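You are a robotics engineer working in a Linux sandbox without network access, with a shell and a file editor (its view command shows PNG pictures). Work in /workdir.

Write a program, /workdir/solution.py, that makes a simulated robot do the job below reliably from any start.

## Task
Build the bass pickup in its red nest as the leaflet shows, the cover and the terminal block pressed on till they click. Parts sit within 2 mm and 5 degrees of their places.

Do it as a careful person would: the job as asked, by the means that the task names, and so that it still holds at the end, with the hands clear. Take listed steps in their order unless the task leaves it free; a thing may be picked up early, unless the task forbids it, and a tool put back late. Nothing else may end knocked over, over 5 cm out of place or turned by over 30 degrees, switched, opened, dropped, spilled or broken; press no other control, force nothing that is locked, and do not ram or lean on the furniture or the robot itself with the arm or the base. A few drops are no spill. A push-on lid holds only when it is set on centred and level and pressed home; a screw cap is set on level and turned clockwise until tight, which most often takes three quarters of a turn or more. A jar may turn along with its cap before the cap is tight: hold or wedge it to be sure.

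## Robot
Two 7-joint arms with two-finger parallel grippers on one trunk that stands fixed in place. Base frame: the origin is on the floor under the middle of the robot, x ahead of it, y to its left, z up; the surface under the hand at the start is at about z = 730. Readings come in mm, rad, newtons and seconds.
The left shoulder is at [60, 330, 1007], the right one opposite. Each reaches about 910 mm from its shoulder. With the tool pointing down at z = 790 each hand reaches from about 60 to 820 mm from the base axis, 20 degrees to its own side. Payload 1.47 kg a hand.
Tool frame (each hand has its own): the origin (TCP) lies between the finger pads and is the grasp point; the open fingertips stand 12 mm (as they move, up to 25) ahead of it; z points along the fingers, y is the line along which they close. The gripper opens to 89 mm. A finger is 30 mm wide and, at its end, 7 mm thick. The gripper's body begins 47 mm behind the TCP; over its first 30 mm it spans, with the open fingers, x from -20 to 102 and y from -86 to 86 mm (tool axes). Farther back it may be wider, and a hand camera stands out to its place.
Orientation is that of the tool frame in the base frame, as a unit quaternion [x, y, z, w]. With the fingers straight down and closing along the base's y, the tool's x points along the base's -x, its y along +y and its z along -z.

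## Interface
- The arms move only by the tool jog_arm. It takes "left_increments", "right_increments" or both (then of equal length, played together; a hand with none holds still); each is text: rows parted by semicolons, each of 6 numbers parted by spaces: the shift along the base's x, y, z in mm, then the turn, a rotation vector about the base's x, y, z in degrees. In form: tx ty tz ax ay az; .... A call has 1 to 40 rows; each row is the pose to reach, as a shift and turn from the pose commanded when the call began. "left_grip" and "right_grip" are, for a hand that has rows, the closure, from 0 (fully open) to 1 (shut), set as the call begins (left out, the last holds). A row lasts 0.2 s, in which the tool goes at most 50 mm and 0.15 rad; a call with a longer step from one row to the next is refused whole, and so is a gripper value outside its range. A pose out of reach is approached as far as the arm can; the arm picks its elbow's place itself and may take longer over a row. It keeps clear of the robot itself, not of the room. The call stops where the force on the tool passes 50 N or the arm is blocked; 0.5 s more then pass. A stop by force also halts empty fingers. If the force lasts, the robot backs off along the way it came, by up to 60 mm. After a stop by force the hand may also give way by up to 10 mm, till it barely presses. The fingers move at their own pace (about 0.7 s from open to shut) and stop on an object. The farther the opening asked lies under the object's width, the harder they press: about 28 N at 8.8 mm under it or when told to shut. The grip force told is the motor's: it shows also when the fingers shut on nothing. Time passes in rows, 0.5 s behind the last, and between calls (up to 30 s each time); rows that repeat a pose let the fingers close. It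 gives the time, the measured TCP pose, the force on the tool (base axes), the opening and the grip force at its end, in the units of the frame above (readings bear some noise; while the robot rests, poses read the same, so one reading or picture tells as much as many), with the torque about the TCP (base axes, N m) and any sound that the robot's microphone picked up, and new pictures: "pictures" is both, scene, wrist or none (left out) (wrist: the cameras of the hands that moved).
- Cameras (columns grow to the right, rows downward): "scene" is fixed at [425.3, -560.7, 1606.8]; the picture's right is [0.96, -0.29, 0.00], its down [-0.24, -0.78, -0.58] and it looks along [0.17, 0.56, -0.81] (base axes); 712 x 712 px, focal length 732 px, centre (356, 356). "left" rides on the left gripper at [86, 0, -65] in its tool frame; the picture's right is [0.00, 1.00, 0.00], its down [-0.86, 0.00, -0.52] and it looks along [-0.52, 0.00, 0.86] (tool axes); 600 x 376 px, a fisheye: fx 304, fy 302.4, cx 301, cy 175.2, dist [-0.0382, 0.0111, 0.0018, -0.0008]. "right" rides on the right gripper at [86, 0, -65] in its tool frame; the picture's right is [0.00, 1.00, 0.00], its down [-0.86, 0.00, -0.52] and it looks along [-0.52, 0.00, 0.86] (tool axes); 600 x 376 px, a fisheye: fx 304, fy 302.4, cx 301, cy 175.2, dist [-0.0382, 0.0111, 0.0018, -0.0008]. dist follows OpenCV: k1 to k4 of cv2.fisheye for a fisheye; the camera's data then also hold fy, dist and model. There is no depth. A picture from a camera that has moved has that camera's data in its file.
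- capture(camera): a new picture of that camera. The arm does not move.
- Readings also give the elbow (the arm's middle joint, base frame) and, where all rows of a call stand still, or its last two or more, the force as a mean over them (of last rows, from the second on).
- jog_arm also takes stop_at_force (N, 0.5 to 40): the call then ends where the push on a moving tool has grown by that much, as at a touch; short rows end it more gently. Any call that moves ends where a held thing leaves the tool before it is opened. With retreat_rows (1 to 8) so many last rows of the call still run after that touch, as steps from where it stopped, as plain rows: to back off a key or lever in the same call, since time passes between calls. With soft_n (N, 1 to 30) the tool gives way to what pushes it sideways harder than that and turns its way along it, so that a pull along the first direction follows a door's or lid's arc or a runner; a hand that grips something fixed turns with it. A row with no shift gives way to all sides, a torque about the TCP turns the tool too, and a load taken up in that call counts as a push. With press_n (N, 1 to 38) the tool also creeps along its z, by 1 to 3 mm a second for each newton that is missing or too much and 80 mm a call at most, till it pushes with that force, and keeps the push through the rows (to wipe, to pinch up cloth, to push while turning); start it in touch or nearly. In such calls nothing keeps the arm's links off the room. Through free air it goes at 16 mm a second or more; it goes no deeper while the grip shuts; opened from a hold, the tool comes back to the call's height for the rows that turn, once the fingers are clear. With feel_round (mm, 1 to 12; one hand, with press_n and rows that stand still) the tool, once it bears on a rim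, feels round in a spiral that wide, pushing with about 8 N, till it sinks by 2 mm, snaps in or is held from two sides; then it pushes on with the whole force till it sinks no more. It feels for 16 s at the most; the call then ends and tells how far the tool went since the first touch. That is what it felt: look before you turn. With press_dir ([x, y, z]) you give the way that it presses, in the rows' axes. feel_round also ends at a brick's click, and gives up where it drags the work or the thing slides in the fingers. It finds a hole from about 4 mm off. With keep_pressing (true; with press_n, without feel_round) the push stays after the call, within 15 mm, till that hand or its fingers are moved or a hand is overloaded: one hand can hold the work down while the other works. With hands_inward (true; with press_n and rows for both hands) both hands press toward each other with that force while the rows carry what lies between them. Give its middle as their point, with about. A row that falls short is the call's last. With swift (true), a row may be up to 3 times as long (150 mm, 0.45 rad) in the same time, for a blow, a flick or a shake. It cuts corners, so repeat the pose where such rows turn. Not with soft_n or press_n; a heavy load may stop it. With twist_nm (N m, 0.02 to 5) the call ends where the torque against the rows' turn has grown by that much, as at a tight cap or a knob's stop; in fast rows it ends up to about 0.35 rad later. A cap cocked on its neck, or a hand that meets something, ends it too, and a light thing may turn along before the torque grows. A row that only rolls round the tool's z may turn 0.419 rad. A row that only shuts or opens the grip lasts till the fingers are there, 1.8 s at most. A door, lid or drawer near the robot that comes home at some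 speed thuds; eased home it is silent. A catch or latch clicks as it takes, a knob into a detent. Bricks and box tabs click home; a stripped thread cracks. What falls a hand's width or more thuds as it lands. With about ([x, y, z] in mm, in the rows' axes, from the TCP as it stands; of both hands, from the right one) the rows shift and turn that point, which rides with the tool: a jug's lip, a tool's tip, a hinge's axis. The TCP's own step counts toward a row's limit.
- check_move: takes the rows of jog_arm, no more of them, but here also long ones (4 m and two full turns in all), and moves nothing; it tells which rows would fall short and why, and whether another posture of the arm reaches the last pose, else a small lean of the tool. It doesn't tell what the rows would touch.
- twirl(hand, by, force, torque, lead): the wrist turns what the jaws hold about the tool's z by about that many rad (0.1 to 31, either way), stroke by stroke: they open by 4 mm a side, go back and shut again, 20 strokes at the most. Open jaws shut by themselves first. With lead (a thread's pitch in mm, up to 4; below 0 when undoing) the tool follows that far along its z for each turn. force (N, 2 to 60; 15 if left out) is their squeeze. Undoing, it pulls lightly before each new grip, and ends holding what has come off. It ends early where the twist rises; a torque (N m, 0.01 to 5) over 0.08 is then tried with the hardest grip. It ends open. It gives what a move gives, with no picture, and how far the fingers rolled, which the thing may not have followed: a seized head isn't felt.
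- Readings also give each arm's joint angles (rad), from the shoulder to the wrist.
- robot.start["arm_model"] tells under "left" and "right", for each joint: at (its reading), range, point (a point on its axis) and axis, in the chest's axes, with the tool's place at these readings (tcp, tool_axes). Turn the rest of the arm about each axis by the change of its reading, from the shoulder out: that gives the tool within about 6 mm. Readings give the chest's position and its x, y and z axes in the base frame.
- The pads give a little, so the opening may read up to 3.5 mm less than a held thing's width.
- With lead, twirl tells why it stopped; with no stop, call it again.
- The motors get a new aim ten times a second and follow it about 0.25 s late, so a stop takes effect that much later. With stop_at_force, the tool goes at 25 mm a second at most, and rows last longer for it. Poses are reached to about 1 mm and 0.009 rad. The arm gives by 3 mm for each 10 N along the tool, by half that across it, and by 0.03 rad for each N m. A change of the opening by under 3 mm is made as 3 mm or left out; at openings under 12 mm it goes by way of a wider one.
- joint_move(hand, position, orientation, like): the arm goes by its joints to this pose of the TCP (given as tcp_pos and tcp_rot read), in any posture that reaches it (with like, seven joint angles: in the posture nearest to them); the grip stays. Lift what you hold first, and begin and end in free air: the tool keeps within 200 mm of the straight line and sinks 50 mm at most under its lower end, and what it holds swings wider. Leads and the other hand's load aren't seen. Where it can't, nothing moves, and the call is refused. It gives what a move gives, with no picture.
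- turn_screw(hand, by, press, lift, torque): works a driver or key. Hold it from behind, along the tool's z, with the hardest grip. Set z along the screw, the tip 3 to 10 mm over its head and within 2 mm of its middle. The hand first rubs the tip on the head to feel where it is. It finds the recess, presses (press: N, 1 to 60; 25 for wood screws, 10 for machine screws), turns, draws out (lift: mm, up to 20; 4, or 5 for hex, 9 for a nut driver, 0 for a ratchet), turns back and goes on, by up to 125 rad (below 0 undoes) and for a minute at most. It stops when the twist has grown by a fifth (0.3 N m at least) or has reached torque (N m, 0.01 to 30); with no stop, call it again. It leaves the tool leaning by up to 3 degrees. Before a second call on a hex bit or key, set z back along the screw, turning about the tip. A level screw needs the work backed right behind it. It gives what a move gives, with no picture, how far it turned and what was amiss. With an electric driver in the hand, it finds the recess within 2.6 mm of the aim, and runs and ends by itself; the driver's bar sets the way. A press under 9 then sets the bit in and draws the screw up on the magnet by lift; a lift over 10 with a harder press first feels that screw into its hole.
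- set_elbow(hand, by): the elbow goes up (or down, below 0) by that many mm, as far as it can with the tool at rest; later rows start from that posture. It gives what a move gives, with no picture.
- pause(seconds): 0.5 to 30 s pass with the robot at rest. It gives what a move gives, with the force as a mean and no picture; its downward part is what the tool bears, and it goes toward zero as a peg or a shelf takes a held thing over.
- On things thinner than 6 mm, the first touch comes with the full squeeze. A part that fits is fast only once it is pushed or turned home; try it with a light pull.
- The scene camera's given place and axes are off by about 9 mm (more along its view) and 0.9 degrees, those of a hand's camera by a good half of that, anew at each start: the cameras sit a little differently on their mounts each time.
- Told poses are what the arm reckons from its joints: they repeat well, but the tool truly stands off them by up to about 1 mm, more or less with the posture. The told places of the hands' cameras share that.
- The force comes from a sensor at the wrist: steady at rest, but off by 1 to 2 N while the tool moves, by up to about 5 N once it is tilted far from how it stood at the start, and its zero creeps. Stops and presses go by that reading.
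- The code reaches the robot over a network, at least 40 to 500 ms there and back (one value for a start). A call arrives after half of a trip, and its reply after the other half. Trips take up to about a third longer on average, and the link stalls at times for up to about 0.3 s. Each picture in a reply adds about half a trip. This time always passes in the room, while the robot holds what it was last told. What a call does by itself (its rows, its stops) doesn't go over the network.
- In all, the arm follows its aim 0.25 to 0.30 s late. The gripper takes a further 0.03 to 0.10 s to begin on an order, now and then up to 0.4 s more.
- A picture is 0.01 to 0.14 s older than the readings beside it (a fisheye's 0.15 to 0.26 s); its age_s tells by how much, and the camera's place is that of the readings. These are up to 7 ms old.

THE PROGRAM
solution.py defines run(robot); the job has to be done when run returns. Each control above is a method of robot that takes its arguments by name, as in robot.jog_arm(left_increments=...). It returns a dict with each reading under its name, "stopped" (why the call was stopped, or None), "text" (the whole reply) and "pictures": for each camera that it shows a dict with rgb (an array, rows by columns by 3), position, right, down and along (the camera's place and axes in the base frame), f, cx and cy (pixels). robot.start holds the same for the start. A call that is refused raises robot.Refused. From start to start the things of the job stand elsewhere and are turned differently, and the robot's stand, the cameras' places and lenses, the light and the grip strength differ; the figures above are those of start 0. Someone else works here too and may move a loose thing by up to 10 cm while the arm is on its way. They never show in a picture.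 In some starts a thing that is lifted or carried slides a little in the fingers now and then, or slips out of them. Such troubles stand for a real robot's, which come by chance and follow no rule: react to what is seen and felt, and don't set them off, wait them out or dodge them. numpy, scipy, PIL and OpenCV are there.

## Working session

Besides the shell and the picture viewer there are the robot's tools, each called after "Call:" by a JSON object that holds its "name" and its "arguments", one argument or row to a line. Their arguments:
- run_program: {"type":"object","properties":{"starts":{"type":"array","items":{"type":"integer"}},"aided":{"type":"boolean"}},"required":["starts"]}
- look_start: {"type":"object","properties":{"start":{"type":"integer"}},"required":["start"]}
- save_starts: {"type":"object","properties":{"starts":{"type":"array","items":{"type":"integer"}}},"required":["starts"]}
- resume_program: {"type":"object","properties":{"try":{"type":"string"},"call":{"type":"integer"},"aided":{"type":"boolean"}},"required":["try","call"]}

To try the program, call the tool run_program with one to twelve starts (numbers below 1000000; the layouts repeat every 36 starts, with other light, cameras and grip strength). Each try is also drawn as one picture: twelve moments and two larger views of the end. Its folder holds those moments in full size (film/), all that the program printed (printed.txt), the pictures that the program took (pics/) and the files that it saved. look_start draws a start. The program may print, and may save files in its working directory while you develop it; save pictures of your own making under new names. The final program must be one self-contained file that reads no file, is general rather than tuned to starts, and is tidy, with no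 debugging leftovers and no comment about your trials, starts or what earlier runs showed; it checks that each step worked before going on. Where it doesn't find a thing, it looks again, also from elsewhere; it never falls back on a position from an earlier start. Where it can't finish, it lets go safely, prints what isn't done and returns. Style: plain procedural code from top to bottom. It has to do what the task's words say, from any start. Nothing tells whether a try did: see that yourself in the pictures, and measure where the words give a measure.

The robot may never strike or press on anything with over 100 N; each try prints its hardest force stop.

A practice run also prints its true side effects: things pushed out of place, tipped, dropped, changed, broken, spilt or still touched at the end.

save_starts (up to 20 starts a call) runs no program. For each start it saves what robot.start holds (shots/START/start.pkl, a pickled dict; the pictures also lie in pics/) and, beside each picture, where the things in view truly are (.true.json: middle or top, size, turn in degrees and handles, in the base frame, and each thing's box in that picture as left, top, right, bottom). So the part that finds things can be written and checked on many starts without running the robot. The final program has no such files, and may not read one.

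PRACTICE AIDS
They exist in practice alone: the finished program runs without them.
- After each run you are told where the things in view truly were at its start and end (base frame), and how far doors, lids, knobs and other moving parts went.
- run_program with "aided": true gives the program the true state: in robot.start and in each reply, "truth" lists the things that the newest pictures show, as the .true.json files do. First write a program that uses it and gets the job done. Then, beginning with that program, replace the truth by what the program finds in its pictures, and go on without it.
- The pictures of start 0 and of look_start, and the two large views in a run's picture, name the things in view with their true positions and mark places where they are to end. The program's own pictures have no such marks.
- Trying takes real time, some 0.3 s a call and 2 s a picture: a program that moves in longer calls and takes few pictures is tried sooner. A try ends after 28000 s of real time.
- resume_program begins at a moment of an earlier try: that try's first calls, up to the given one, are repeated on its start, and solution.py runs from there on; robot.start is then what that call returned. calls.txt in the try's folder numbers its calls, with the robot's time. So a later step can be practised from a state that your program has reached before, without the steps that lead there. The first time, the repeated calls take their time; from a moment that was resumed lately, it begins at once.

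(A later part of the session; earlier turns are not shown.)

```bash
cd /workdir && cat src/d_vision.py
```

```text
# ---------------------------------------------------------------- colours

# log(red / green) and log(blue / green), counted from those of the mat
COLOURS = {"mat": (0, 0), "wood": (0.57, -0.33), "grey": (0.43, -0.01), "green": (-0.07, -0.35),
           "cream": (0.47, -0.17), "orange": (0.95, -0.52), "red": (1.38, -0.14)}
USUAL_SHARE = {"baseplate": 0.5, "spacer": 0.55, "magnet": 0.55, "cream": 0.85, "black": 0.55,
               "pole": 0.5, "cover": 0.65, "block": 0.6}
COLOUR_OF = {"baseplate": "green", "spacer": "wood", "magnet": "grey", "cream": "cream orange",
             "black": "grey orange", "pole": "grey", "cover": "grey", "block": "orange"}


def chroma(rgb):
    logs = np.log(cv2.GaussianBlur(rgb.astype(np.float32), (0, 0), 0.7) + 8)
    return logs[..., [0, 2]] - logs[..., 1:2]


def mat_tint(views):
    """The mat's colour as this camera sees it."""
    values = np.concatenate([chroma(view["rgb"])[::3, ::3].reshape(-1, 2) for view in views])
    tint = np.array([-0.42, 0.0])
    for radius in (0.25, 0.15, 0.1):
        tint = np.median(values[np.linalg.norm(values - tint, axis=1) < radius], 0)
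    return tint


def colour_map(view, colours):
    """For each pixel, how surely it has one of these colours."""
    if "colours" not in view:
        values = chroma(view["rgb"]) - arms[view["hand"]]["tint"].astype(np.float32)
        misses = np.array([np.sum((values - np.float32(centre)) ** 2, -1) for centre in COLOURS.values()])
        weights = np.exp((misses.min(0) - misses) / (2 * 0.07 ** 2))
        view["colours"] = dict(zip(COLOURS, np.uint8(255 * weights / weights.sum(0))))
    maps, names = view["colours"], colours.split()
    kindred = np.float32(0.6 * (names[0] in ("wood", "grey"))) * maps["cream"]
    return sum((maps[name] for name in names), kindred) / np.float32(255)


# ---------------------------------------------------------------- fitting edge models to pictures

def view_tool(view):
    return frame(arms[view["hand"]]["offset"]) @ view["told"]


def camera(view):
    return view_tool(view) @ arms[view["hand"]]["mount"]


def finger_shadows(width, grow=1.5):
    """Boxes, in the tool's frame, for what of the gripper can hide a thing from its camera."""
    tip, gap = fingertip(width), max(width / 2 - 7, min(width / 2 - 0.75, 5))
    boxes = [box(0, 0, -90, -55, 60, 150)]
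    for s in (1, -1):
        boxes += [box(0, s * (width / 2 + 3.8 + grow / 2), tip - 18, tip + grow, 30 + 2 * grow, 7.6 + 2 * grow),
                  box(0, s * (width / 2 + 6.3 + grow / 2), tip - 42, tip - 15, 30 + 2 * grow, 12.6 + 2 * grow),
                  box(0, s * (gap + 23), tip - 90, tip - 38, 40, 46)]
    return boxes


def finger_edges(width):
    tip, half = fingertip(width), width / 2
    return np.vstack([piece for s in (1, -1) for piece in (
        edge((15, s * (half + 7.6), tip - 15), (15, s * (half + 7.6), tip - 4), X, X, 1),
        edge((13.5, s * (half + 2.5), tip), (13.5, s * (half + 5.2), tip), X, X, 0.4),
        edge((-10, s * half, tip - 1.8), (10, s * half, tip - 1.8), X, X, 1.5),
        edge((-14.75, s * half, tip - 20), (-14.75, s * half, tip - 6), X, X, 1.5))])


def edge_places(model, pose):
    """Places and directions of a model's samples, for a pose in the camera's frame."""
    points, tangents = carry(pose, model[:, :3]), model[:, 3:6] @ pose[:3, :3].T
    return points + model[:, 12:] * unit(np.cross(tangents, points)), tangents


def in_picture(view, points):
    pixels = to_pixels(view, points)
    height, width = view["rgb"].shape[:2]
    return ((pixels > 4) & (pixels < (width - 5, height - 5))).all(-1) & (unit(points)[..., 2] > 0.53)


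def visible_edges(view, model, pose, boxes, outline=False):
    """The samples that show in a view; with outline, only those on the thing's silhouette."""
    points, _ = edge_places(model, pose)
    facing = np.sum(model[:, 6:12].reshape(-1, 2, 3) @ pose[:3, :3].T * -unit(points)[:, None], -1)
    shown = (facing.max(1) > 0.05) & in_picture(view, points) & ~hidden(np.zeros(3), points, boxes)
    return model[shown & (facing.min(1) < 0.1)] if outline else model[shown]


def edge_normals(view, model, pose):
    """The samples' pixels, and the unit normals of their edges there, pointing out of the thing."""
    points, tangents = edge_places(model, pose)
    pixels = to_pixels(view, points)
    along = unit(to_pixels(view, points + 0.1 * tangents) - pixels)
    normals = np.stack([-along[:, 1], along[:, 0]], 1)
    outward = (model[:, 6:9] + model[:, 9:12]) @ pose[:3, :3].T + points - carry(pose, model[:, :3])
    signs = np.sum((to_pixels(view, points + 0.1 * outward) - pixels) * normals, 1)
    return pixels, np.where(signs[:, None] < 0, -normals, normals)


def seek_edges(view, model, pose, reach, colour):
    """Where the picture's edge lies nearest to each sample: pixels, normals and weights.

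    With a colour, the edge sought is where that colour ends."""
    pixels, normals = edge_normals(view, model, pose)
    steps = np.arange(-reach - 2.5, reach + 2.51, 0.5)
    sideways = np.arange(-1.5, 1.6)[:, None] * (normals[:, None, ::-1] * (1, -1))
    grid = (pixels[:, None] + steps[:, None] * normals[:, None])[:, :, None] + sideways[:, None]
    profile = sample(view["light"] if colour is None else colour_map(view, colour), grid).mean(2)
    slope = 2 * ndimage.gaussian_filter1d(profile, 1.3, axis=1, order=1, mode="nearest")
    if colour is None:
        slope = np.linalg.norm(slope, axis=2)
        strength = 116 * slope / (profile.mean(2) + 0.004) ** 0.55
    else:
        slope = np.maximum(-slope, 0)
        strength = 70 * slope
    peaks = (slope >= np.roll(slope, -1, 1)) & (slope > np.roll(slope, 1, 1)) & (np.abs(steps) <= reach + 0.25)
    merit = np.where(peaks, strength / (strength + 10) * np.exp(-(steps / reach) ** 2), 0)
    rows, best = np.arange(len(model)), np.clip(merit.argmax(1), 1, len(steps) - 2)
    before, at, after = (slope[rows, best + k] for k in (-1, 0, 1))
    found = steps[best] + 0.5 * np.clip(0.5 * (before - after) / (before - 2 * at + after - 1e-12), -0.5, 0.5)
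    power = np.where(merit.max(1) > 0, strength[rows, best] ** 2, 0)
    return pixels + found[:, None] * normals, normals, power / (power + 36)


def solve(scene, spread, reaches, colour=None, start=None):
    """The numbers that lay a scene's models on their pictures' edges, and the share of edges met.

    scene(numbers) lists (view, model, pose, hiding boxes), the last two in the camera's frame.
    Each number is expected within its spread of zero."""
    spread = np.asarray(spread, float)
    numbers, free = np.zeros(len(spread)) if start is None else start.copy(), np.flatnonzero(spread)
    for reach in reaches:
        items = scene(numbers)
        models = [visible_edges(view, model, pose, boxes, colour is not None) for view, model, pose, boxes in items]
        if sum(map(len, models)) < 8:
            return numbers, 0.0
        found = [seek_edges(item[0], model, item[2], reach, colour) for item, model in zip(items, models)]
        targets, normals, weights = (np.concatenate(parts) for parts in zip(*found))
        trials = [numbers] + [numbers + 1e-3 * np.eye(len(spread))[k] for k in free]
        pixels = np.array([np.concatenate([to_pixels(item[0], edge_places(model, item[2])[0])
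                                           for item, model in zip(scene(trial), models)]) for trial in trials])
        misses = np.sum((pixels - targets) * normals, -1)
        slopes, step = (misses[1:] - misses[0]).T / 1e-3, np.zeros(len(free))
        for k in range(8):
            trust = weights / (1 + ((misses[0] + slopes @ step) / max(0.3, 0.6 * reach / (1 + k))) ** 2)
            step = -np.linalg.solve(slopes.T @ (slopes * trust[:, None]) + np.diag(spread[free] ** -2.0),
                                    slopes.T @ (trust * misses[0]) + numbers[free] / spread[free] ** 2)
        numbers[free] += step
    return numbers, float(np.mean(weights * np.exp(-((misses[0] + slopes @ step) / 0.8) ** 2)))


def fit(views, model, pose, spread, reaches=(3, 2, 1.5), colour=None, hiders=(), start=None):
    """A model's pose, refined on pictures within the spread (mm, degrees, own axes), and the share of edges met."""
    backs = [inverse(camera(view)) for view in views]
    boxes = [moved(back @ view_tool(view), finger_shadows(view["width"])) + moved(back, hiders)
             for view, back in zip(views, backs)]
    if start is not None:
        step = inverse(pose) @ start
        start = np.r_[step[:3, 3], turn_between(frame(), step)]

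    def scene(six):
        trial = pose @ nudge(six)
        return [(view, model, back @ trial, hiding) for view, back, hiding in zip(views, backs, boxes)]

    numbers, share = solve(scene, spread, reaches, colour, start)
    return pose @ nudge(numbers), share


# ---------------------------------------------------------------- searching the bench by colour

def level_grid(region, level, step):
    """Points over a region (x from, x to, y from, y to)."""
    xs, ys = np.meshgrid(np.arange(*region[:2], step), np.arange(*region[2:], step), indexing="ij")
    return np.stack([xs, ys, np.full(xs.shape, level)], -1).astype(np.float32)


def open_pixels(view, known):
    """For each pixel, whether it shows something else than the fingers and the known boxes."""
    clear = np.zeros(view["rgb"].shape[:2], np.uint8)
    cv2.circle(clear, (int(view["cx"]), int(view["cy"])), int(view["fx"]), 1, -1)
    clear[[0, 1, -2, -1]] = clear[:, [0, 1, -2, -1]] = 0
    boxes = moved(view_tool(view), finger_shadows(view["width"], 2.0)) + list(known)
    for centre, half in moved(inverse(camera(view)), boxes):
        for outline in to_pixels(view, carry(centre, CUBE_FACES * half)):
            cv2.fillPoly(clear, [outline.round().astype(np.int32)], 0)
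    return clear.astype(np.float32)


def plan_view(views, colour, grid, known=()):
    """The share of a colour at each point of a grid, over all views, and how well each point is seen."""
    total, seen = np.zeros(grid.shape[:2], np.float32), np.zeros(grid.shape[:2], np.float32)
    for view in views:
        back = inverse(camera(view)).astype(np.float32)
        points = np.float32(grid) @ back[:3, :3].T + back[:3, 3]
        clear = open_pixels(view, known)
        both = sample(np.dstack([clear, clear * colour_map(view, colour)]), to_pixels(view, points))
        weight = (300 * float(camera(view)[2, 3] - grid[0, 0, 2]) / np.einsum("ijk,ijk->ij", points, points)) ** 2
        seen += weight * both[..., 0]
        total += weight * both[..., 1]
    return total / (seen + 1e-3), seen


def stencil(length, width, yaw, step):
    """A kernel that rewards a colour inside a footprint, and counts it against the bands around it."""
    radius = int((np.hypot(length, width) / 2 + 12) / step)
    xs, ys = np.mgrid[-radius:radius + 1, -radius:radius + 1] * step
    along, across = np.abs(carry(turn(Z, -yaw), np.stack([xs, ys, 0 * xs], -1))[..., :2]).transpose(2, 0, 1)
    if length == width:
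        along = across = np.hypot(xs, ys)
    gap = 2.0 + 0.06 * width
    beyond, beside = along - length / 2, across - width / 2
    inside = (beyond <= -1) & (beside <= -1)
    sides = (beside > gap) & (beside <= gap + 4) & ((length == width) | (beyond < 0))
    ends = (beyond > gap) & (beyond <= gap + 4) & ((length == width) | (beside < 0))
    return np.float32(inside / inside.sum() - 0.7 * sides / sides.sum() - 0.6 * ends / ends.sum())


def match(views, colour, footprint, grid, count=1, known=(), allowed=True):
    """The best places on a grid for a footprint of that colour: a list of (score, frame)."""
    length, width = footprint
    share, _ = plan_view(views, colour, grid, known)
    best, yaws = np.full(share.shape, -9, np.float32), np.zeros(share.shape, np.float32)
    for yaw in [0] if length == width else np.arange(0, 180, 7.5 if length > 3 * width else 15):
        score = cv2.filter2D(share, -1, stencil(length, width, yaw, grid[1, 0, 0] - grid[0, 0, 0]),
                             borderType=cv2.BORDER_CONSTANT)
        yaws[score > best] = yaw
        best = np.maximum(best, score)
    best, found = np.where(allowed, best, -9), []
    for _ in range(count):
        i, j = np.unravel_index(best.argmax(), best.shape)
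        found.append((float(best[i, j]), frame(grid[i, j]) @ turn(Z, yaws[i, j])))
        near = np.s_[max(i - 80, 0):i + 80, max(j - 80, 0):j + 80]
        local = np.abs(carry(inverse(found[-1][1]), grid[near]))
        best[near][(local[..., 0] < 0.5 * length + 6) & (local[..., 1] < 0.5 * width + 6)] = -9
    return found


# ---------------------------------------------------------------- the cameras, the nest and its surroundings

WORK, TABLE = (310, 960, -640, 620), 730.0


def rough_nest(views):
    score, pose = match(views, "red", (176, 90), level_grid(WORK, TABLE + MAT_HEIGHT + NEST_HEIGHT, 3.0))[0]
    return pose if score > 0.5 else None


def rough_mount(views):
    """The shift of a camera on its mount that lays the open fingers' edges on those in its pictures."""
    shade = np.mean([np.log(view["light"].mean(2) + 0.01) for view in views], 0)
    contrast = np.hypot(*np.gradient(cv2.GaussianBlur(shade, (0, 0), 1.2)))
    across, along = np.arange(-13.5, 14, 0.75), np.arange(-24, 25, 1.5)
    shifts = np.array(list(product(across, across, along)), np.float32)
    points = np.float32(carry(inverse(MOUNT), finger_edges(views[0]["width"])[::3, :3]))
    return shifts[np.sqrt(sample(contrast, to_pixels(views[0], points - shifts[:, None]))).mean(1).argmax()]


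def calibrate(hand, views, nest):
    """Fit a camera's mount to its own fingers and to the nest in its last two views. Returns the nest and the share met."""
    def unpack(numbers):
        return MOUNT @ nudge(numbers[:6]), nest @ nudge(np.r_[numbers[6:9], 0, 0, numbers[9]])

    def scene(numbers, model):
        mount, pose = unpack(numbers)
        back = inverse(mount)
        items = [(view, model, back @ inverse(view["told"]) @ pose, moved(back, finger_shadows(view["width"], 4)))
                 for view in views]
        return items + [(view, finger_edges(view["width"]), back, []) for view in views if model is not body]

    body = np.vstack([rim(0, 0, -1.9, 176, 90, 6, step=4), rim(0, 0, -NEST_HEIGHT, 176, 90, 6, face=-Z, step=4)])
    numbers, views = np.r_[rough_mount(views), np.zeros(7)], views[-2:]
    numbers, _ = solve(lambda trial: scene(trial, body), [0, 0, 0, 0, 0, 0, 9, 9, 0, 4], (16, 12, 8, 5, 3), "red", numbers)
    arms[hand]["mount"], nest = unpack(numbers)
    label = level_grid((66, 84, -43, -36), 0, 1.0)
    nest = min([nest, nest @ turn(Z, 180)], key=lambda pose: plan_view(views, "red", carry(pose, label))[0].mean())
    nest = nest @ shift(2)
    starts = [np.r_[numbers[:6], x, y, 0, 0] for x, y in ((0, 0), (2, 0), (-2, 0), (0, 2), (0, -2))]
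    numbers, share = max((solve(lambda trial: scene(trial, EDGES["nest"]), [4, 4, 7, 0.6, 0.6, 0.6, 9, 9, 3, 4],
                                (4, 4, 3, 3, 2, 1.5, 1.5), start=start) for start in starts), key=lambda result: result[1])
< truncated lines 281-402 >
...:
    """Spreads for a fit, in the axes of a part as it lies."""
    axes = np.abs(lying(pose)[:3, :3]).round()
    return np.r_[(sideways, sideways, up) @ axes, (tip, tip, spin) @ axes]


def slid_to(view, pose, level):
    """The pose at another height that a view shows at the same place."""
    way = pose[:3, 3] - camera(view)[:3, 3]
    return frame(way * (level - pose[2, 3]) / way[2]) @ pose


def laid_flat(view, kind, pose):
    """The pose that a view shows at the same place, lying flat on the table, the mat or a rest, whichever is nearest."""
    rest, sizes = resting(kind, pose)
    flat = frame(pose[:3, 3]) @ turn(Z, heading(rest[:3, 1]) - 90) @ lying(pose)
    levels = bench["nest"][2, 3] - NEST_HEIGHT + sizes[2] / 2 + np.array([-MAT_HEIGHT, 0, REST_HEIGHT])
    return slid_to(view, flat, levels[np.abs(levels - pose[2, 3]).argmin()])


def face_marks(view, pose, side):
    """How grey (screws) and how dark (socket) the middle of the block's upper (1) or lower (-1) face looks."""
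    ys = np.arange(-8, 8.1, 0.5)
    strips = np.array([[(x, y, 7.5 * side) for y in ys] for x in (0, -4.6, 4.6)])
    pixels = to_pixels(view, carry(inverse(camera(view)) @ pose, strips))
    redness, light = sample(chroma(view["rgb"])[..., 0], pixels), sample(view["light"][..., 0], pixels)
    grey = np.median(redness[1:]) - np.percentile(redness[0], 25)
    dark = 1 - np.median(light[0]) / np.median(light[1:])
    return grey, dark


def refine_block(views, rough, outlined, edged):
    """Tell a standing block from a lying one by its upper face, and a lying one's screws from its socket."""
    view, (x, y, _) = views[0], rough[:3, 3]
    floors = {float(floor_under(np.array([x + dx, y + dy, 0]))) for dx in (-12, 12) for dy in (-12, 12)}
    fits = {}
    for roll in (0, 90):
        ways = [slid_to(view, frame(rough[:3, 3]) @ turn(Z, heading(rough[:3, 1]) + spin) @ turn(Y, roll),
                        floor + half_height("block", turn(Y, roll))) for floor in floors for spin in (0, 45, 90, 135)]
        fits[roll] = max((edged(way, outlined(way, 0.5, 0), 0.7, 0.3) for way in ways), key=lambda result: result[1])
    grey, dark = face_marks(view, fits[0][0], 1)
    if fits[0][1] > 0.7 * fits[90][1] and (grey > 0.2 or dark > 0.5):
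        return fits[0][0] @ turn(Y, 0 if grey > 0.2 and dark < 0.75 else 180), fits[0][1]
    pose, share = fits[90]
    toward = unit(camera(view)[:3, 3] - pose[:3, 3]) @ pose[:3, 2]
    screws = face_marks(view, pose, np.sign(toward))[0] > 0.08 if abs(toward) > 0.42 else None
    backward = pose[:3, 2] @ rough[:3, 2] < 0 if screws is None else screws != (toward > 0)
    return (pose @ turn(X, 180) if backward else pose), share


def carve(views, kind, rough):
    """A frame along the body that all views show in a slim part's colour near a rough pose, or None."""
    length, width, _ = SIZE[kind]
    reach, step = np.array([length / 2 + 25, width / 2 + 20, 32]), 1.5 if length < 70 else 2.0
    grid = np.stack(np.meshgrid(*[np.arange(-half, half, step) for half in reach], indexing="ij"), -1)
    points = carry(rough, grid.reshape(-1, 3))
    votes, solids = np.zeros(len(points)), moved(frame(), assembly()[:1] + known_boxes(0, None, False), -1)
    for view in views:
        clear = open_pixels(view, look_alikes(kind))
        pixels = to_pixels(view, carry(inverse(camera(view)), points))
        shown = (sample(clear, pixels) > 0.9) & ~hidden(camera(view)[:3, 3], points, solids)
        votes += shown * np.where(sample(colour_map(view, COLOUR_OF[kind]), pixels) > 0.4, 1, -9)
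    labels, count = ndimage.label(votes.reshape(grid.shape[:3]) >= 2)
    if not count:
        return None
    body = points[labels.ravel() == 1 + np.bincount(labels.ravel())[1:].argmax()]
    axis = rough[:3, 0]
    for _ in range(3):
        along = (body - body.mean(0)) @ axis
        axis = unit(along @ (body - body.mean(0)))
    middle = body.mean(0) + axis * np.mean(np.percentile(along, (1, 99)))
    return frame(middle) @ turn(Z, heading(axis)) @ turn(Y, -np.degrees(np.arcsin(axis[2])))


def refine_tumbled(views, kind, rough, hiders):
    """The pose of a slim part that may lean, or lie on its side, and the share of its edges met."""
    body = carve(views, kind, rough)
    if body is None:
        return rough, 0.0
    spread, banks = [5, 3, 3, 15, 5, 5], range(-30, 31 if kind == "spacer" else 121, 30)
    starts = [fit(views, OUTLINES[kind], body @ shift(along) @ turn(X, bank), spread, (6, 4, 3, 2), COLOUR_OF[kind], hiders)[0]
              for bank in banks for along in (0, -7, 7)]
    pose, share = max((fit(views, EDGES[kind], start, spread, (3, 2, 1.5, 1.5), None, hiders) for start in starts),
                      key=lambda result: result[1])
    return max((pose @ turn(X, bank) for bank in range(0, 360, 90 if kind == "spacer" else 180)), key=lambda way: way[2, 2]), share


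def refine(views, kind, rough, but=None, fallen=False):
    """The pose of a loose part from a rough one, and the share of its edges that the views bear out.

    A small part, or one on its side, keeps about its height and its slope unless it may have fallen."""
    hiders = [solid for solid in known_boxes(0, but) if np.linalg.norm(solid[0][:3, 3] - rough[:3, 3]) < 170]
    views = sorted(views, key=lambda view: np.linalg.norm(camera(view)[:3, 3] - rough[:3, 3]))
    views = [view for view in views if in_picture(view, carry(inverse(camera(view)), rough[:3, 3]))][:3] or views[:1]
    scale = 300 / np.linalg.norm(camera(views[0])[:3, 3] - rough[:3, 3])
    disc = kind == "pole" and not roll_of(rough)

    def outlined(pose, up, tip):
        reaches = [max(reach * scale, 2.5) for reach in (7, 5, 3, 2, 1)[0 if SIZE[kind][0] > 70 else 1:]]
        return fit(views, OUTLINES["disc" if disc else kind], pose, upright_spread(pose, 5, up, tip, 0 if disc else 15),
                   reaches, COLOUR_OF[kind], hiders)[0]

    def edged(pose, start, up, tip):
        return fit(views, OUTLINES["disc"] if disc else EDGES[kind], pose,
                   upright_spread(pose, 4, up, tip, 0 if disc else 15), (max(1.2 * scale, 3), 3, 2, 1.5, 1.5),
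                   None, hiders, start)

    if kind == "block":
        return refine_block(views, rough, outlined, edged)
    if fallen and is_slim(kind):
        pose, share = refine_tumbled(views, kind, rough, moved(frame(), hiders, -0.7))
    elif SIZE[kind][0] < 70 or on_side(rough):
        pose, share = edged(rough, outlined(rough, 5 * fallen, 0), 5 * fallen, 0)
        if not fallen:
            return pose, share
    else:
        level, free = outlined(rough, 0, 0), outlined(rough, 6, 5)
        half = free @ nudge(np.r_[0, 0, 0, turn_between(frame(), inverse(free) @ level) / 2])
        flips = [frame(), turn(Z, 180)] if kind == "baseplate" else [frame()]
        starts = (level, free, half, outlined(slid_to(views[0], level, level[2, 3] + 10), 6, 5))
        pose, _ = max((edged(rough @ flip, start @ flip, 6, 8) for start in starts for flip in flips),
                      key=lambda result: result[1])
        pose, share = edged(pose, None, 6, 8)
    flat, flat_share = edged(laid_flat(views[0], kind, pose), None, 0, 0)
    return (flat if flat_share > 0.77 * share and abs(flat[2, 3] - pose[2, 3]) < 3.5 else pose), share


def colour_share(view, kind, pose):
    """How much of a part's upper face shows its colour."""
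    rest, (length, width, height) = resting(kind, pose)
    spots = np.stack(np.meshgrid(*[np.linspace(-0.3, 0.3, 7) * side for side in (length, width)], [height / 2]), -1)
    points = carry(inverse(camera(view)) @ rest, spots.reshape(-1, 3))
    return float(np.mean(sample(colour_map(view, COLOUR_OF[kind]), to_pixels(view, points)) * in_picture(view, points)))


def is_spacer(views, pose):
    """Whether what views show at a pose is a spacer, and not a short rest or the table's wood beside the mat."""
    share, seen = plan_view(views, "wood", carry(pose, level_grid((-27, 28, 0, 1), 3, 1.0)))
    return np.mean((share < 0.4) & (seen > 0.02)) < 0.25 and on_mat(pose[:3, 3], 3)


def judge(views, kind, rough, but=None, fallen=False):
    """How well views bear out a part near a rough pose (about 1 if they do), and its refined pose."""
    pose, share = refine(views, kind, rough, but, fallen)
    if kind == "spacer" and not is_spacer(views, pose):
        return 0.0, pose
    return share * min(max(colour_share(view, kind, pose) for view in views) / 0.4, 1) / USUAL_SHARE[kind], pose


def is_new(kind, pose, but=None):
    """Whether a pose is apart from those of the loose parts of its kind that are known already."""
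    return all(np.linalg.norm((pose - other)[:2, 3]) > (15 if roll_of(pose) or roll_of(other) else 9)
               for other in others(kind, but))


def examine(view, kind, guess):
    """The pose of a part that is thought to lie at a guess, from one close view; None if it doesn't show."""
    results = [judge([view], kind, guess, guess)]
    if results[0][0] < 0.85:
        results += [judge([view], kind, pose, guess)
                    for score, pose in candidates([view], kind, around(guess, 130), 3 if kind == "pole" else 1, guess)
                    if score > 0.3 and is_new(kind, pose, guess)]
    merit, pose = max(results, key=lambda result: result[0])
    return pose if merit > 0.55 else None


def map_poles(views, region, least):
    """Add the poles that the views show in a region to the list of loose ones."""
    poles = loose.setdefault("pole", [])
    wanted = sum(kind_of(name) == "pole" for name in SEATS if name not in fitted)
    for score, pose in candidates(views, "pole", region, wanted) if wanted else ():
        if score > least and all(np.linalg.norm((pose - other)[:2, 3]) > (20 if roll_of(pose) or roll_of(other) else 13)
                                 for other in poles):
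            poles.append(pose)


def map_parts(views):
    """Find all the parts that are not in yet, the most telling ones first."""
    loose.clear()
    for kind in ("baseplate", "block", "cream", "cover", "magnet", "spacer", "black"):
        wanted = sum(kind_of(name) == kind for name in SEATS if name not in fitted)
        found = [pose for score, pose in candidates(views, kind, WORK, wanted) if score > 0.25] if wanted else []
        loose[kind] = [refine(views, kind, pose)[0] for pose in found]
    map_racks(views)
    map_poles(views, WORK, 0.45)


# ---------------------------------------------------------------- the held part and its seat

def sight_assembly(view, hiders):
    """What a view adds to the known place of the nest and all in it, as a frame to put in front of their poses."""
    pieces = [EDGES["nest"]]
    for name in fitted:
        if kind_of(name) != "pole":
            pose, model = inverse(bench["nest"]) @ pose_in_nest(name), EDGES[kind_of(name)].copy()
            model[:, :3] = carry(pose, model[:, :3])
            model[:, 3:12] = (model[:, 3:12].reshape(-1, 3) @ pose[:3, :3].T).reshape(-1, 9)
            pieces.append(model)
    nest, share = fit([view], np.vstack(pieces), bench["nest"], [2, 2, 2, 0.4, 0.4, 0.6], (7, 5, 3, 2, 1.5),
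                      hiders=hiders + moved(frame(), assembly(), -0.4))
    return nest @ inverse(bench["nest"]), share


def sight_seat(view, name, hiders):
    """A part's seat as a view shows it, measured on the part that guides it."""
    mend, _ = sight_assembly(view, hiders)
    if name == "baseplate":
        return mend @ seat_of(name)
    guide = "baseplate" if kind_of(name) != "pole" else "cream bobbin" if SEATS[name][1, 3] > 0 else "black bobbin"
    pose, _ = fit([view], EDGES[kind_of(guide)], mend @ pose_in_nest(guide), [0.3, 0.3, 0.2, 0.05, 0.05, 0.2], (2, 1.5, 1.5),
                  hiders=hiders + moved(mend, assembly(), -0.4))
    return pose @ (SEATS[name] if guide == "baseplate" else inverse(SEATS[guide]) @ SEATS[name])


def sight_held(view, kind, grasped):
    """A held part's pose in the tool's frame, and the share of its edges met. It may have slid since it was grasped."""
    spread = {"pole": [2, 0.4, 0.5, 0.2, 0.5, 0], "block": [1, 0.4, 0.7, 0.2, 0.5, 1]}.get(
        kind, [1, 0.4, 0.5, 1, 0.5, 1] if kind in BARS else [2, 0.4, 1.5, 0.7, 1.5, 1])
    pads = shift(z=fingertip(view["width"]) - 3)

    def slid(x, z, angle):
        prior = view_tool(view) @ pads @ shift(x, 0, z) @ turn(Y, angle) @ inverse(pads) @ grasped
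        if kind in BARS:
            prior, _ = fit([view], EDGES[kind], prior, [4, 0, 0.4, 0, 1, 0], (18, 10, 6, 3), COLOUR_OF[kind] + " orange")
        pose, share = fit([view], EDGES[kind], prior, spread, (6, 4, 3, 2, 1.5, 1.5)[2 * (kind in BARS):])
        return inverse(view_tool(view)) @ pose, share

    pose, share = slid(0, 0, 0)
    if kind not in BARS and share < 0.8 * USUAL_SHARE[kind]:
        steps = (product(range(-12, 13, 3), (-2, 0, 2), range(-12, 13, 4)) if SIZE[kind][0] > 70
                 else product((-6, -3, 0, 3, 6), (-2, 0, 2), (0,)))
        far, far_share = max((slid(*step) for step in steps), key=lambda result: result[1])
        if far_share > share + 0.3 * USUAL_SHARE[kind]:
            return far, far_share
    return pose, share


def aligned(view, name):
    """A view with its camera's place mended so that it shows a part's seat where that is known to be."""
    mend = seat_of(name) @ inverse(sight_seat(view, name, moved(seat_of(name), SOLIDS[kind_of(name)], 1.0)))
    return {**view, "told": frame(-arms[view["hand"]]["offset"]) @ mend @ view_tool(view)}


def is_tipped(view, pose):
    """Whether a view along a spacer shows it broader than its top, as one that is tipped about its length is."""
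    strips = np.array([[(x, side * 4.4, 2) for x in range(-24, 25, 3)] for side in (1, -1)])
    return sample(colour_map(view, "wood"), to_pixels(view, carry(inverse(camera(view)) @ pose, strips))).mean(1).max() > 0.79


def sight_fitted(views, name):
    """Where a part that has been let go stands, in its seat's frame, and the share of its edges met."""
    kind, seat, hiders = kind_of(name), seat_of(name), moved(frame(), assembly(), -0.4)
    views = [aligned(view, name) for view in views]
    model = OUTLINES["disc"] if kind == "pole" else EDGES[kind]
    spread = {"pole": [0.3, 0.3, 5, 0, 0, 0], "spacer": [4, 2, 3, 1, 3, 3], "magnet": [4, 2, 3, 8, 3, 3]}.get(kind, [0.7, 0.7, 4, 1, 3, 1])
    starts = [raised(seat, height) for height in np.arange(0, ENTRY[kind] + 1, 2.0)]
    if kind in BARS:
        starts = [fit(views, OUTLINES[kind], start, spread, (18, 10, 5, 3), COLOUR_OF[kind], hiders)[0] for start in starts]
    pose, share = max((fit(views, model, seat, spread, (4, 3, 2, 1.5, 1.5), None, hiders, start) for start in starts),
                      key=lambda result: result[1])
    share *= min(max(colour_share(view, kind, pose) for view in views) / 0.4, 1)
    return inverse(seat) @ pose @ turn(X, 45 * (kind == "spacer" and is_tipped(views[0], pose))), share
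```

```bash
cd /workdir && sed -n 278,405p src/d_vision.py
```

```text
    starts = [np.r_[numbers[:6], x, y, 0, 0] for x, y in ((0, 0), (2, 0), (-2, 0), (0, 2), (0, -2))]
    numbers, share = max((solve(lambda trial: scene(trial, EDGES["nest"]), [4, 4, 7, 0.6, 0.6, 0.6, 9, 9, 3, 4],
                                (4, 4, 3, 3, 2, 1.5, 1.5), start=start) for start in starts), key=lambda result: result[1])
    arms[hand]["mount"], nest = unpack(numbers)
    return nest, share


def rectangle_box(points, low, high, grow):
    (x, y), (length, width), yaw = cv2.minAreaRect(points[:, :2].astype(np.float32))
    return shift(x, y, (low + high) / 2) @ turn(Z, yaw), np.array([length + grow, width + grow, high - low]) / 2


def patches(mask, least):
    """The connected patches of a mask with at least that many points, the largest first."""
    _, labels, stats, _ = cv2.connectedComponentsWithStats(mask.astype(np.uint8))
    areas = stats[1:, cv2.CC_STAT_AREA]
    return [labels == k + 1 for k in np.argsort(-areas) if areas[k] >= least]


def on_mat(points, margin=0.0):
    centre, half = bench["mat"]
    return (np.abs(carry(inverse(centre), points))[..., :2] < half[:2] - margin).all(-1)


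def over_nest(points, margin=0.0):
    return (np.abs(carry(inverse(bench["nest"]), points) + 2 * X)[..., :2] < (88 + margin, 45 + margin)).all(-1)


def floor_under(points):
    return bench["nest"][2, 3] - NEST_HEIGHT - MAT_HEIGHT * ~on_mat(points)


def bare_around(points):
    """How far (mm) the mat was seen to be bare around points."""
    return sample(bench["bare"], (points[..., 1::-1] - (WORK[2], WORK[0])) / 2)


def map_bench(views):
    """Find the mat, its bare places and the leaflet that stands on it."""
    level = bench["nest"][2, 3] - NEST_HEIGHT
    grid = level_grid(WORK, level, 2.0)
    share, seen = plan_view(views, "mat", grid)
    mat = grid[patches(ndimage.binary_opening(share > 0.5, iterations=2), 1)[0]]
    bench["mat"] = rectangle_box(mat, level - MAT_HEIGHT, level, 4)
    bench["floors"] = [box(650, 0, level - 200, level - MAT_HEIGHT, 1400, 2400), rectangle_box(mat, level - MAT_HEIGHT, level, 11)]
    bench["bare"] = np.float32(2 * ndimage.distance_transform_edt(share > 0.6))
    bench["leaflet"], bench["racks"] = [], []
    behind = (share < 0.5) & (seen > 0.02) & (grid[..., 0] > bench["nest"][0, 3] + 70) & on_mat(grid)
    for sheet in patches(cv2.morphologyEx(behind.astype(np.uint8), cv2.MORPH_OPEN, np.ones((45, 45))), 1)[:1]:
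        foot = grid[sheet][grid[sheet][:, 0] < grid[sheet][:, 0].min() + 25]
        bench["leaflet"].append((shift(foot[:, 0].min() - 2, (foot[:, 1].max() + foot[:, 1].min()) / 2, level)
                                 @ turn(Y, 30) @ shift(60, 0, 170), np.array([60, np.ptp(foot[:, 1]) / 2 + 4, 170])))


def map_racks(views):
    """Find the low wooden racks on the mat. A bar that lies above the mat hides its two rests."""
    level = bench["nest"][2, 3] - NEST_HEIGHT
    grid = level_grid(WORK, level + REST_HEIGHT, 2.0)
    share, _ = plan_view(views, "wood", grid, known_boxes(1.5))
    wood = ndimage.binary_closing((share > 0.45) & on_mat(grid, 25), iterations=2)
    bench["racks"] = [rectangle_box(grid[patch], level, level + REST_HEIGHT, 4) for patch in patches(wood, 8)]
    for kind in BARS:
        rests = [box(end * 18.6, 0, -3 - REST_HEIGHT, -3, 9, SIZE[kind][1] + 9) for end in (1, -1)]
        bench["racks"] += [rest for pose in loose[kind] if pose[2, 3] > level + REST_HEIGHT for rest in moved(pose, rests)]


# ---------------------------------------------------------------- finding the parts

def known_boxes(grow, but=None, with_nest=True):
    """Boxes for the leaflet, the nest and the larger parts, except the part at that pose."""
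    boxes = bench["leaflet"] + (assembly() if with_nest else [])
    for kind in loose.keys() - {"pole"}:
        boxes += [solid for pose in others(kind, but) for solid in moved(pose, SOLIDS[kind])]
    return moved(frame(), boxes, grow)


def around(pose, reach):
    x, y = pose[:2, 3]
    return x - reach, min(x + reach, WORK[1]), y - reach, y + reach


def look_alikes(kind, but=None):
    """Boxes for the known things on and around the nest that could be mistaken for a part."""
    colours = set(COLOUR_OF[kind].split())
    boxes = moved(bench["nest"], SOLIDS["nest"][1:] + [box(75, -39.5, 0, 0.2, 22, 8)], 1.0) if "grey" in colours else []
    for name in fitted:
        if colours & set(COLOUR_OF[kind_of(name)].split()):
            boxes += moved(pose_in_nest(name), SOLIDS[kind_of(name)], 1.0)
    return boxes + known_boxes(2.5, but, False)


def floors_for(kind, on_nest):
    """What a part may lie on: its height, and a test for places over it."""
    long, nest = SIZE[kind][0] > 70, bench["nest"]
    mat = nest[2, 3] - NEST_HEIGHT
    margin = -60 if long else 10 if kind == "spacer" else -5
    floors = [(mat, lambda grid: on_mat(grid, margin) & ~over_nest(grid))]
    if kind in BARS:
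        floors.append((mat + REST_HEIGHT, lambda grid: on_mat(grid, 20)))
    else:
        floors.append((mat - MAT_HEIGHT, lambda grid: ~on_mat(grid, -40 if long else 1)))
    if on_nest:
        tops = {0} | {round((inverse(nest) @ pose_in_nest(name))[2, 3] + SIZE[kind_of(name)][2] / 2) for name in fitted}
        floors += [(nest[2, 3] + top, lambda grid: over_nest(grid, 6)) for top in tops]
    return floors


def candidates(views, kind, region, count, but=None, on_nest=False):
    """Rough poses, with their scores and the best first, at which the views may show a part."""
    length, width, height = SIZE[kind]
    ways = {"pole": [(0, (9, 9), 22), (90, (22, 7), 7)], "block": [(90, (15, 22), 12)]}.get(
        kind, [(0, (length, width), height)])
    found, kept, known = [], [], look_alikes(kind, but) if on_nest else known_boxes(2.5, but)
    for (floor, over), (roll, footprint, top) in product(floors_for(kind, on_nest), ways):
        grid = level_grid(region, floor + top, 2.5 if length > 70 else 1.5)
        allowed = over(grid)
        for score, pose in match(views, COLOUR_OF[kind], footprint, grid, count, known, allowed) if allowed.any() else ():
            found.append((score, pose @ shift(z=half_height(kind, turn(Y, roll)) - top) @ turn(Y, roll)))
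    for score, pose in sorted(found, key=lambda item: -item[0]):
        if all(np.linalg.norm((pose - other)[:2, 3]) > (20 if roll_of(pose) else 13) for _, other in kept):
            kept.append((score, pose))
    return kept[:count]


def upright_spread(pose, sideways, up, tip, spin):
    """Spreads for a fit, in the axes of a part as it lies."""
    axes = np.abs(lying(pose)[:3, :3]).round()
    return np.r_[(sideways, sideways, up) @ axes, (tip, tip, spin) @ axes]
```

```bash
cd /workdir && cat src/e_planning.py
```

```text
# ---------------------------------------------------------------- planning a move

# How far the fingertips may reach down a part's side, the deepest first.
DEPTHS = {"baseplate": (4.2,), "spacer": (4.5, 3.6), "magnet": (4.5, 3.3), "cream": (10, 7, 4.5),
          "black": (10, 7, 4.5), "pole": (8.2, 12, 16), "cover": (14, 9), "block": (10.5, 8.5, 6.5),
          "pair of pins": (11,)}
SEAT_TILTS = (0, 7, 14, 20, 26, 33, -7, -14)
TILTS = SEAT_TILTS + (40, 46, -20, -27)
FLIP_TILTS = (48, 52, 56, -22, -26, -30, -34)
# Tipped about its length by this much, a slim part falls onto its face when it is let go.
TOPPLING = {"spacer": 34, "magnet": 52, "cream": 52, "black": 52}


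def may_fall_short(kind):
    """How far short of their depth the floor may stop the fingertips."""
    return 2.4 if kind == "baseplate" else 0.8


def snug_opening(width):
    return max(width + 4.5, 12.5)


def grasps(kind, pose, tilts, crosswise=False):
    """The ways to hold a part that lies as in this pose: costs, tool frames in the part's frame, and its width.

    A positive tilt leans the hand so that its camera rises."""
    rest = inverse(lying(pose)) @ turn(Z, 90 * crosswise)
    length, width, height = np.abs(rest[:3, :3].T) @ SIZE[kind]
    face = np.stack(np.meshgrid(np.arange(0.5 - length / 2, length / 2), [0],
                                np.arange(0.25 - height / 2, height / 2, 0.5)), -1).reshape(-1, 3)
    if kind == "pole":
        face = face[np.abs(face[:, 2 if roll_of(pose) else 0]) < 1.3]
    offsets = np.arange(-16, 17, 8) if length > 30 else np.arange(-12, 13, 4) if crosswise and length < 10 else np.arange(-8, 9, 4) if length < 10 else np.arange(-14, 15, 2)
    found = []
    for tilt in tilts:
        slope = abs(np.sin(np.radians(tilt)))
        for depth in (d for d in DEPTHS[kind] if d < height):
            anchor = min(15, 0.4 * depth / max(slope, 1e-3))
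            for offset in offsets:
                hold = (shift(offset, 0, height / 2 - depth + anchor * slope) @ turn(Y, tilt) @ DOWN
                        @ shift(np.sign(tilt) * (15 - anchor), 0, -fingertip(width)))
                on_pad = carry(inverse(hold), face)
                on_pad = (np.abs(on_pad[:, 0]) < 15) & (on_pad[:, 2] < fingertip(width))
                if on_pad.sum() >= 16:
                    cost = (60 / on_pad.sum() + abs(face[on_pad, 0].mean()) / 6 + abs(offset) / 20
                            + (tilt / 12) ** 2 * (1 if tilt > 0 else 2))
                    found += [(cost, rest @ hold), (cost, rest @ turn(Z, 180) @ hold)]
    return np.array([cost for cost, _ in found]), np.array([hold for _, hold in found]), width


def take_cost(hand, takes):
    """Strain, turning from where the hand is, and a penalty near grasps that have failed."""
    def angle_from(other):
        return np.degrees(np.arccos(np.clip((np.sum(takes[..., :3, :3] * other[:3, :3], (-1, -2)) - 1) / 2, -1, 1)))

    cost = np.maximum(strain(hand, takes), strain(hand, raised(takes, 40)))
    cost = cost + angle_from(tool(hand)) / 200 + (0 if hand == session.get("hand") else 0.6)
    for failed in session["failed"]:
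        near = np.linalg.norm(takes[..., :3, 3] - failed[:3, 3], axis=-1) + angle_from(failed)
        cost = cost + 6 * np.exp(-near / 8)
    return cost


def best_move(kind, pose, ways, goals, goal_costs, slide, skew=0):
    """The cheapest way for one hand to take a part and let it go at most `slide` above one of the goals.

    With a skew, the jaws come down at that angle to the part and turn it as they shut."""
    costs, holds, width = ways
    rest, squared = obstacles(but=pose), pose @ turn(Z, skew)
    best = {"cost": np.inf}
    if not len(goals) or (skew and lift_needed(raised(squared, 2)[None], SOLIDS[kind], rest[2:])[0] > 0):
        return best
    wide = width / np.cos(np.radians(skew)) + 36 * abs(np.tan(np.radians(skew))) + 10
    openings = (min(wide, FULL_OPEN),) * 2 if skew else (wide, snug_opening(width))
    spins = spins_of(kind)[:12] if kind == "pole" and not roll_of(pose) else np.array([frame()])
    takes = (squared @ spins)[None] @ holds[:, None]
    take_costs = np.array([take_cost(hand, takes) for hand in HANDS]) + costs[:, None] + abs(skew) / 5
    bounds = take_costs.min(2)
    for h, g in zip(*np.unravel_index(np.argsort(bounds, axis=None), bounds.shape)):
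        if bounds[h, g] + goal_costs.min() >= best["cost"]:
            break
        puts = goals @ holds[g]
        put_costs = goal_costs + np.maximum(strain(HANDS[h], puts), strain(HANDS[h], raised(puts, 25)))
        if bounds[h, g] + put_costs.min() >= best["cost"]:
            continue
        lifts = np.array([lift_needed(takes[g], hand_boxes(width, opening), rest[2:]) for opening in openings])
        short = np.maximum(lift_needed(takes[g], hand_boxes(width, width + 2), bench["floors"]) + 0.4, 0)
        options = np.where((lifts < -0.4) & (short <= may_fall_short(kind)),
                           take_costs[h, g] + 2 * short + [[0], [2]], np.inf)
        o, s = np.unravel_index(options.argmin(), options.shape)
        keep = np.flatnonzero(options[o, s] + put_costs < best["cost"])
        if not len(keep):
            continue
        drops = np.maximum(lift_needed(puts[keep], hand_boxes(width, snug_opening(width)), rest) + 0.4, 0)
        totals = np.where(drops <= slide, options[o, s] + put_costs[keep] + drops * 2 / (slide + 1), np.inf)
        k = totals.argmin()
        if totals[k] < best["cost"]:
            best = {"cost": totals[k], "hand": HANDS[h], "take": takes[g, s], "grasp": holds[g], "width": width,
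                    "up": resting(kind, pose)[0][:3, 2], "opening": openings[o], "goal": goals[keep[k]], "drop": drops[k],
                    "seat": False}
    return best


def seat_of(name):
    return (bench["nest"] if name == "baseplate" else pose_in_nest("baseplate")) @ SEATS[name]


def free_spots(name, pose, roll):
    """Poses on the bare mat, with their costs, from which the next move of a part with this roll is easy."""
    kind = kind_of(name)
    level = bench["nest"][2, 3] - NEST_HEIGHT
    rest = obstacles(but=pose)
    points = level_grid((420, 720, -320, 321), level + 4, 10.0).reshape(-1, 3)
    room = np.minimum(gap_to(points, rest[2:]), bare_around(points))
    awkward = np.maximum(45 - room, 0) / 10 + np.hypot(points[:, 0] - 520, points[:, 1] / 2) / 80
    chosen = []
    for k in np.argsort(np.where(room > 20, awkward, np.inf))[:np.sum(room > 20)]:
        if len(chosen) < 40 and all(np.linalg.norm(points[k] - points[j]) > 28 for j in chosen):
            chosen.append(k)
    rolled = turn(Y, roll)
    goals = np.array([shift(*points[k, :2], level + half_height(kind, rolled)) @ turn(Z, yaw) @ rolled
                      for k in chosen for yaw in range(0, 360, 30)]).reshape(-1, 4, 4)
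    seat = seat_of(name)
    hands = HANDS if roll else [min(HANDS, key=lambda hand: np.linalg.norm(to_shoulder(hand, seat @ DOWN)))]
    hold_costs, holds, width = grasps(kind, rolled, (52,) if roll else (0,))
    onward = np.full(len(goals), np.inf)
    for hold in [hold for hold in holds[np.argsort(hold_costs)] if (turn(Y, max(roll - 90, 0)) @ hold)[2, 2] < 0][:2]:
        clear = lift_needed(goals @ hold, hand_boxes(width, width + 14), rest) < 0
        onward = np.minimum(onward, np.where(clear, np.min([strain(hand, goals @ hold) for hand in hands], 0), np.inf))
    corners = corners_of(kind) @ goals[:, :3, :3].transpose(0, 2, 1) + goals[:, None, :3, 3]
    free = (bare_around(corners).min(1) > 2) & (lift_needed(goals, moved(frame(), SOLIDS[kind][:1], 5), rest[2:]) < 0)
    costs = np.repeat(awkward[chosen], 12) + onward + np.where(free, 0, np.inf)
    return goals[np.isfinite(costs)], costs[np.isfinite(costs)]


def laid(kind, spots, tipped):
    """The poses that a part has when it is tipped at these spots, where it would stand upright."""
    return raised(spots @ tipped, half_height(kind, tipped) - SIZE[kind][2] / 2)


def plan_righting(name, pose):
    """A move that topples a slim part from its side onto its face, or else brings it where there is room for that."""
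    kind, by_ends = kind_of(name), kind_of(name) == "spacer"
    spots, costs = free_spots(name, pose, 0)
    for bank, ways in ((TOPPLING[kind], grasps(kind, pose, SEAT_TILTS, by_ends)), (90, grasps(kind, pose, TILTS))):
        move = best_move(kind, pose, ways, laid(kind, spots, turn(X, bank * np.sign(pose[2, 1]))), costs, 2.0)
        if np.isfinite(move["cost"]):
            return move
    return None


def plan_from(name, pose):
    """The next move for a part: to its seat if a hand can do that well, else to a better pose on the mat."""
    kind, roll = kind_of(name), roll_of(pose)
    if on_side(pose):
        return plan_righting(name, pose)
    if roll:
        goals, costs = free_spots(name, pose, roll - 90)
        short = goals @ turn(Y, 12 if kind == "block" else 7)
        short[:, 2, 3] += 1.0
        onward = best_move(kind, pose, grasps(kind, pose, FLIP_TILTS), np.concatenate([goals, short]),
                           np.r_[costs, costs + 2], 3.0 if kind == "block" else 1.5)
        if np.isfinite(onward["cost"]):
            return onward
    else:
        seats = seat_of(name) @ spins_of(kind)
        onward = best_move(kind, pose, grasps(kind, pose, SEAT_TILTS), seats, np.zeros(len(seats)), SLIDE[kind])
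        onward["seat"] = True
        if onward["cost"] < 10:
            return onward
    usual, (goals, costs) = grasps(kind, pose, TILTS), free_spots(name, pose, roll)
    moves = [best_move(kind, pose, usual, goals, costs + 3, 1.0), onward]
    if min(move["cost"] for move in moves) > 15:
        if kind in ("block", *BARS):
            moves.append(best_move(kind, pose, grasps(kind, pose, TILTS, True), goals, costs + 3, 1.0))
        if kind == "baseplate":
            hold_costs, holds, width = grasps("pair of pins", pose, TILTS)
            moves += [best_move(kind, pose, (hold_costs, shift(MIDDLE + end, 0, 10) @ holds, width), goals, costs + 3, 1.0)
                      for end in (PIN, -PIN)]
        if is_slim(kind):
            moves += [best_move(kind, pose, usual, goals, costs + 3, 1.0, skew) for skew in (-15, 15, -30, 30, -45, 45)]
    move = min(moves, key=lambda move: move["cost"])
    return move if np.isfinite(move["cost"]) else None


def plan_by_ends(name, pose):
    """A move that lifts a bar off the nest by its ends, which works even when it is wedged in a pocket; or None."""
    kind, lie = kind_of(name), lying(pose)
    if abs(pose[2, 0]) < 0.12:
        pose = frame(pose[:3, 3]) @ turn(Z, heading(pose[:3, 0])) @ lie
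    if gap_to(pose[None, :3, 3], moved(pose_in_nest("baseplate"), SOLIDS["baseplate"][:1]))[0] < 2.5:
        pose = raised(pose, max(seat_of(name)[2, 3] + 1 - pose[2, 3], 0))
    spots, costs = free_spots(name, pose, 0)
    move = best_move(kind, pose, grasps(kind, pose, TILTS, True), laid(kind, spots, lie), costs, 1.0)
    return move if move["cost"] < 9 else None


def plan(name, pose):
    """The next move for a part, or None. The jaws can square a slim part that is tipped about its length."""
    kind = kind_of(name)
    if not is_slim(kind):
        return plan_from(name, pose)
    rest, _ = resting(kind, pose)
    bank = np.degrees(np.arctan2(rest[2, 1], rest[2, 2]))
    squared = pose @ turn(X, -bank)
    move = plan_by_ends(name, squared) if kind in BARS and over_nest(pose[:3, 3]) else None
    if move is None and abs(bank) > 15 and kind != "spacer":
        move = plan_from(name, pose)
    return move or plan_from(name, squared)


def plan_aside(name, move, held, origin):
    """A pose on the mat at which a hand can let go of the part that it holds; at worst, the one that it came from."""
    goals, costs = free_spots(name, None, 0)
    goals, costs = np.concatenate([goals, [origin]]), np.r_[costs, 30]
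    puts = goals @ inverse(held)
    drops = lift_needed(puts, hand_boxes(move["width"], move["width"] + 12), obstacles())
    return goals[np.argmin(costs + np.minimum(strain(move["hand"], puts), 99) + 10 * np.maximum(drops, 0))]


def plan_drag(kind, pose):
    """A hand, a frame for its shut fingertips on a part, and a level shift that brings the part into the clear."""
    rest = obstacles(but=pose)[2:]
    _, holds, width = grasps(kind, pose, (0,))
    ways = []
    for angle, length in product(range(0, 360, 20), (20, 35, 50, 80)):
        way = length * turn(Z, angle)[:3, 0]
        path = np.array([frame(way * part) @ pose for part in (0.25, 0.5, 0.75, 1)])
        bumps = lift_needed(path, moved(frame(), SOLIDS[kind][:1], -1), rest)
        cramped = lift_needed(path[-1] @ holds[:1], hand_boxes(width, min(width + 40, FULL_OPEN)), rest)
        falls = on_mat(pose[:3, 3]) and not on_mat(path[-1][:3, 3], 25)
        ways.append((np.maximum(np.r_[bumps, cramped], 0).sum() + 20 * falls + length / 15 + way[0] / 40, way))
    way = min(ways, key=lambda choice: choice[0])[1]
    rested, sizes = resting(kind, pose)
    spots = [carry(rested, sizes * (part, 0, 0.5)) for part in (0, -0.15, 0.15)]
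    presses = [(3 * k + tilt / 5, frame(spot) @ turn(Z, yaw) @ turn(Y, tilt) @ DOWN @ shift(15 * np.sign(tilt), 0, -fingertip(0)))
               for k, spot in enumerate(spots) for tilt in (0, 12, 24, 36) for yaw in range(0, 360, 15)]
    costs, presses = map(np.array, zip(*presses))
    blocked = np.maximum(lift_needed(presses, hand_boxes(0, 0), rest + moved(pose, SOLIDS[kind][1:], 1.0)),
                         lift_needed(frame(way) @ presses, hand_boxes(0, 0), rest))
    costs = np.array([take_cost(hand, presses) + strain(hand, frame(way) @ presses) + costs + 10 * np.maximum(blocked, 0)
                      for hand in HANDS])
    h, p = np.unravel_index(costs.argmin(), costs.shape)
    return (HANDS[h], presses[p], way) if np.isfinite(costs[h, p]) else None
```

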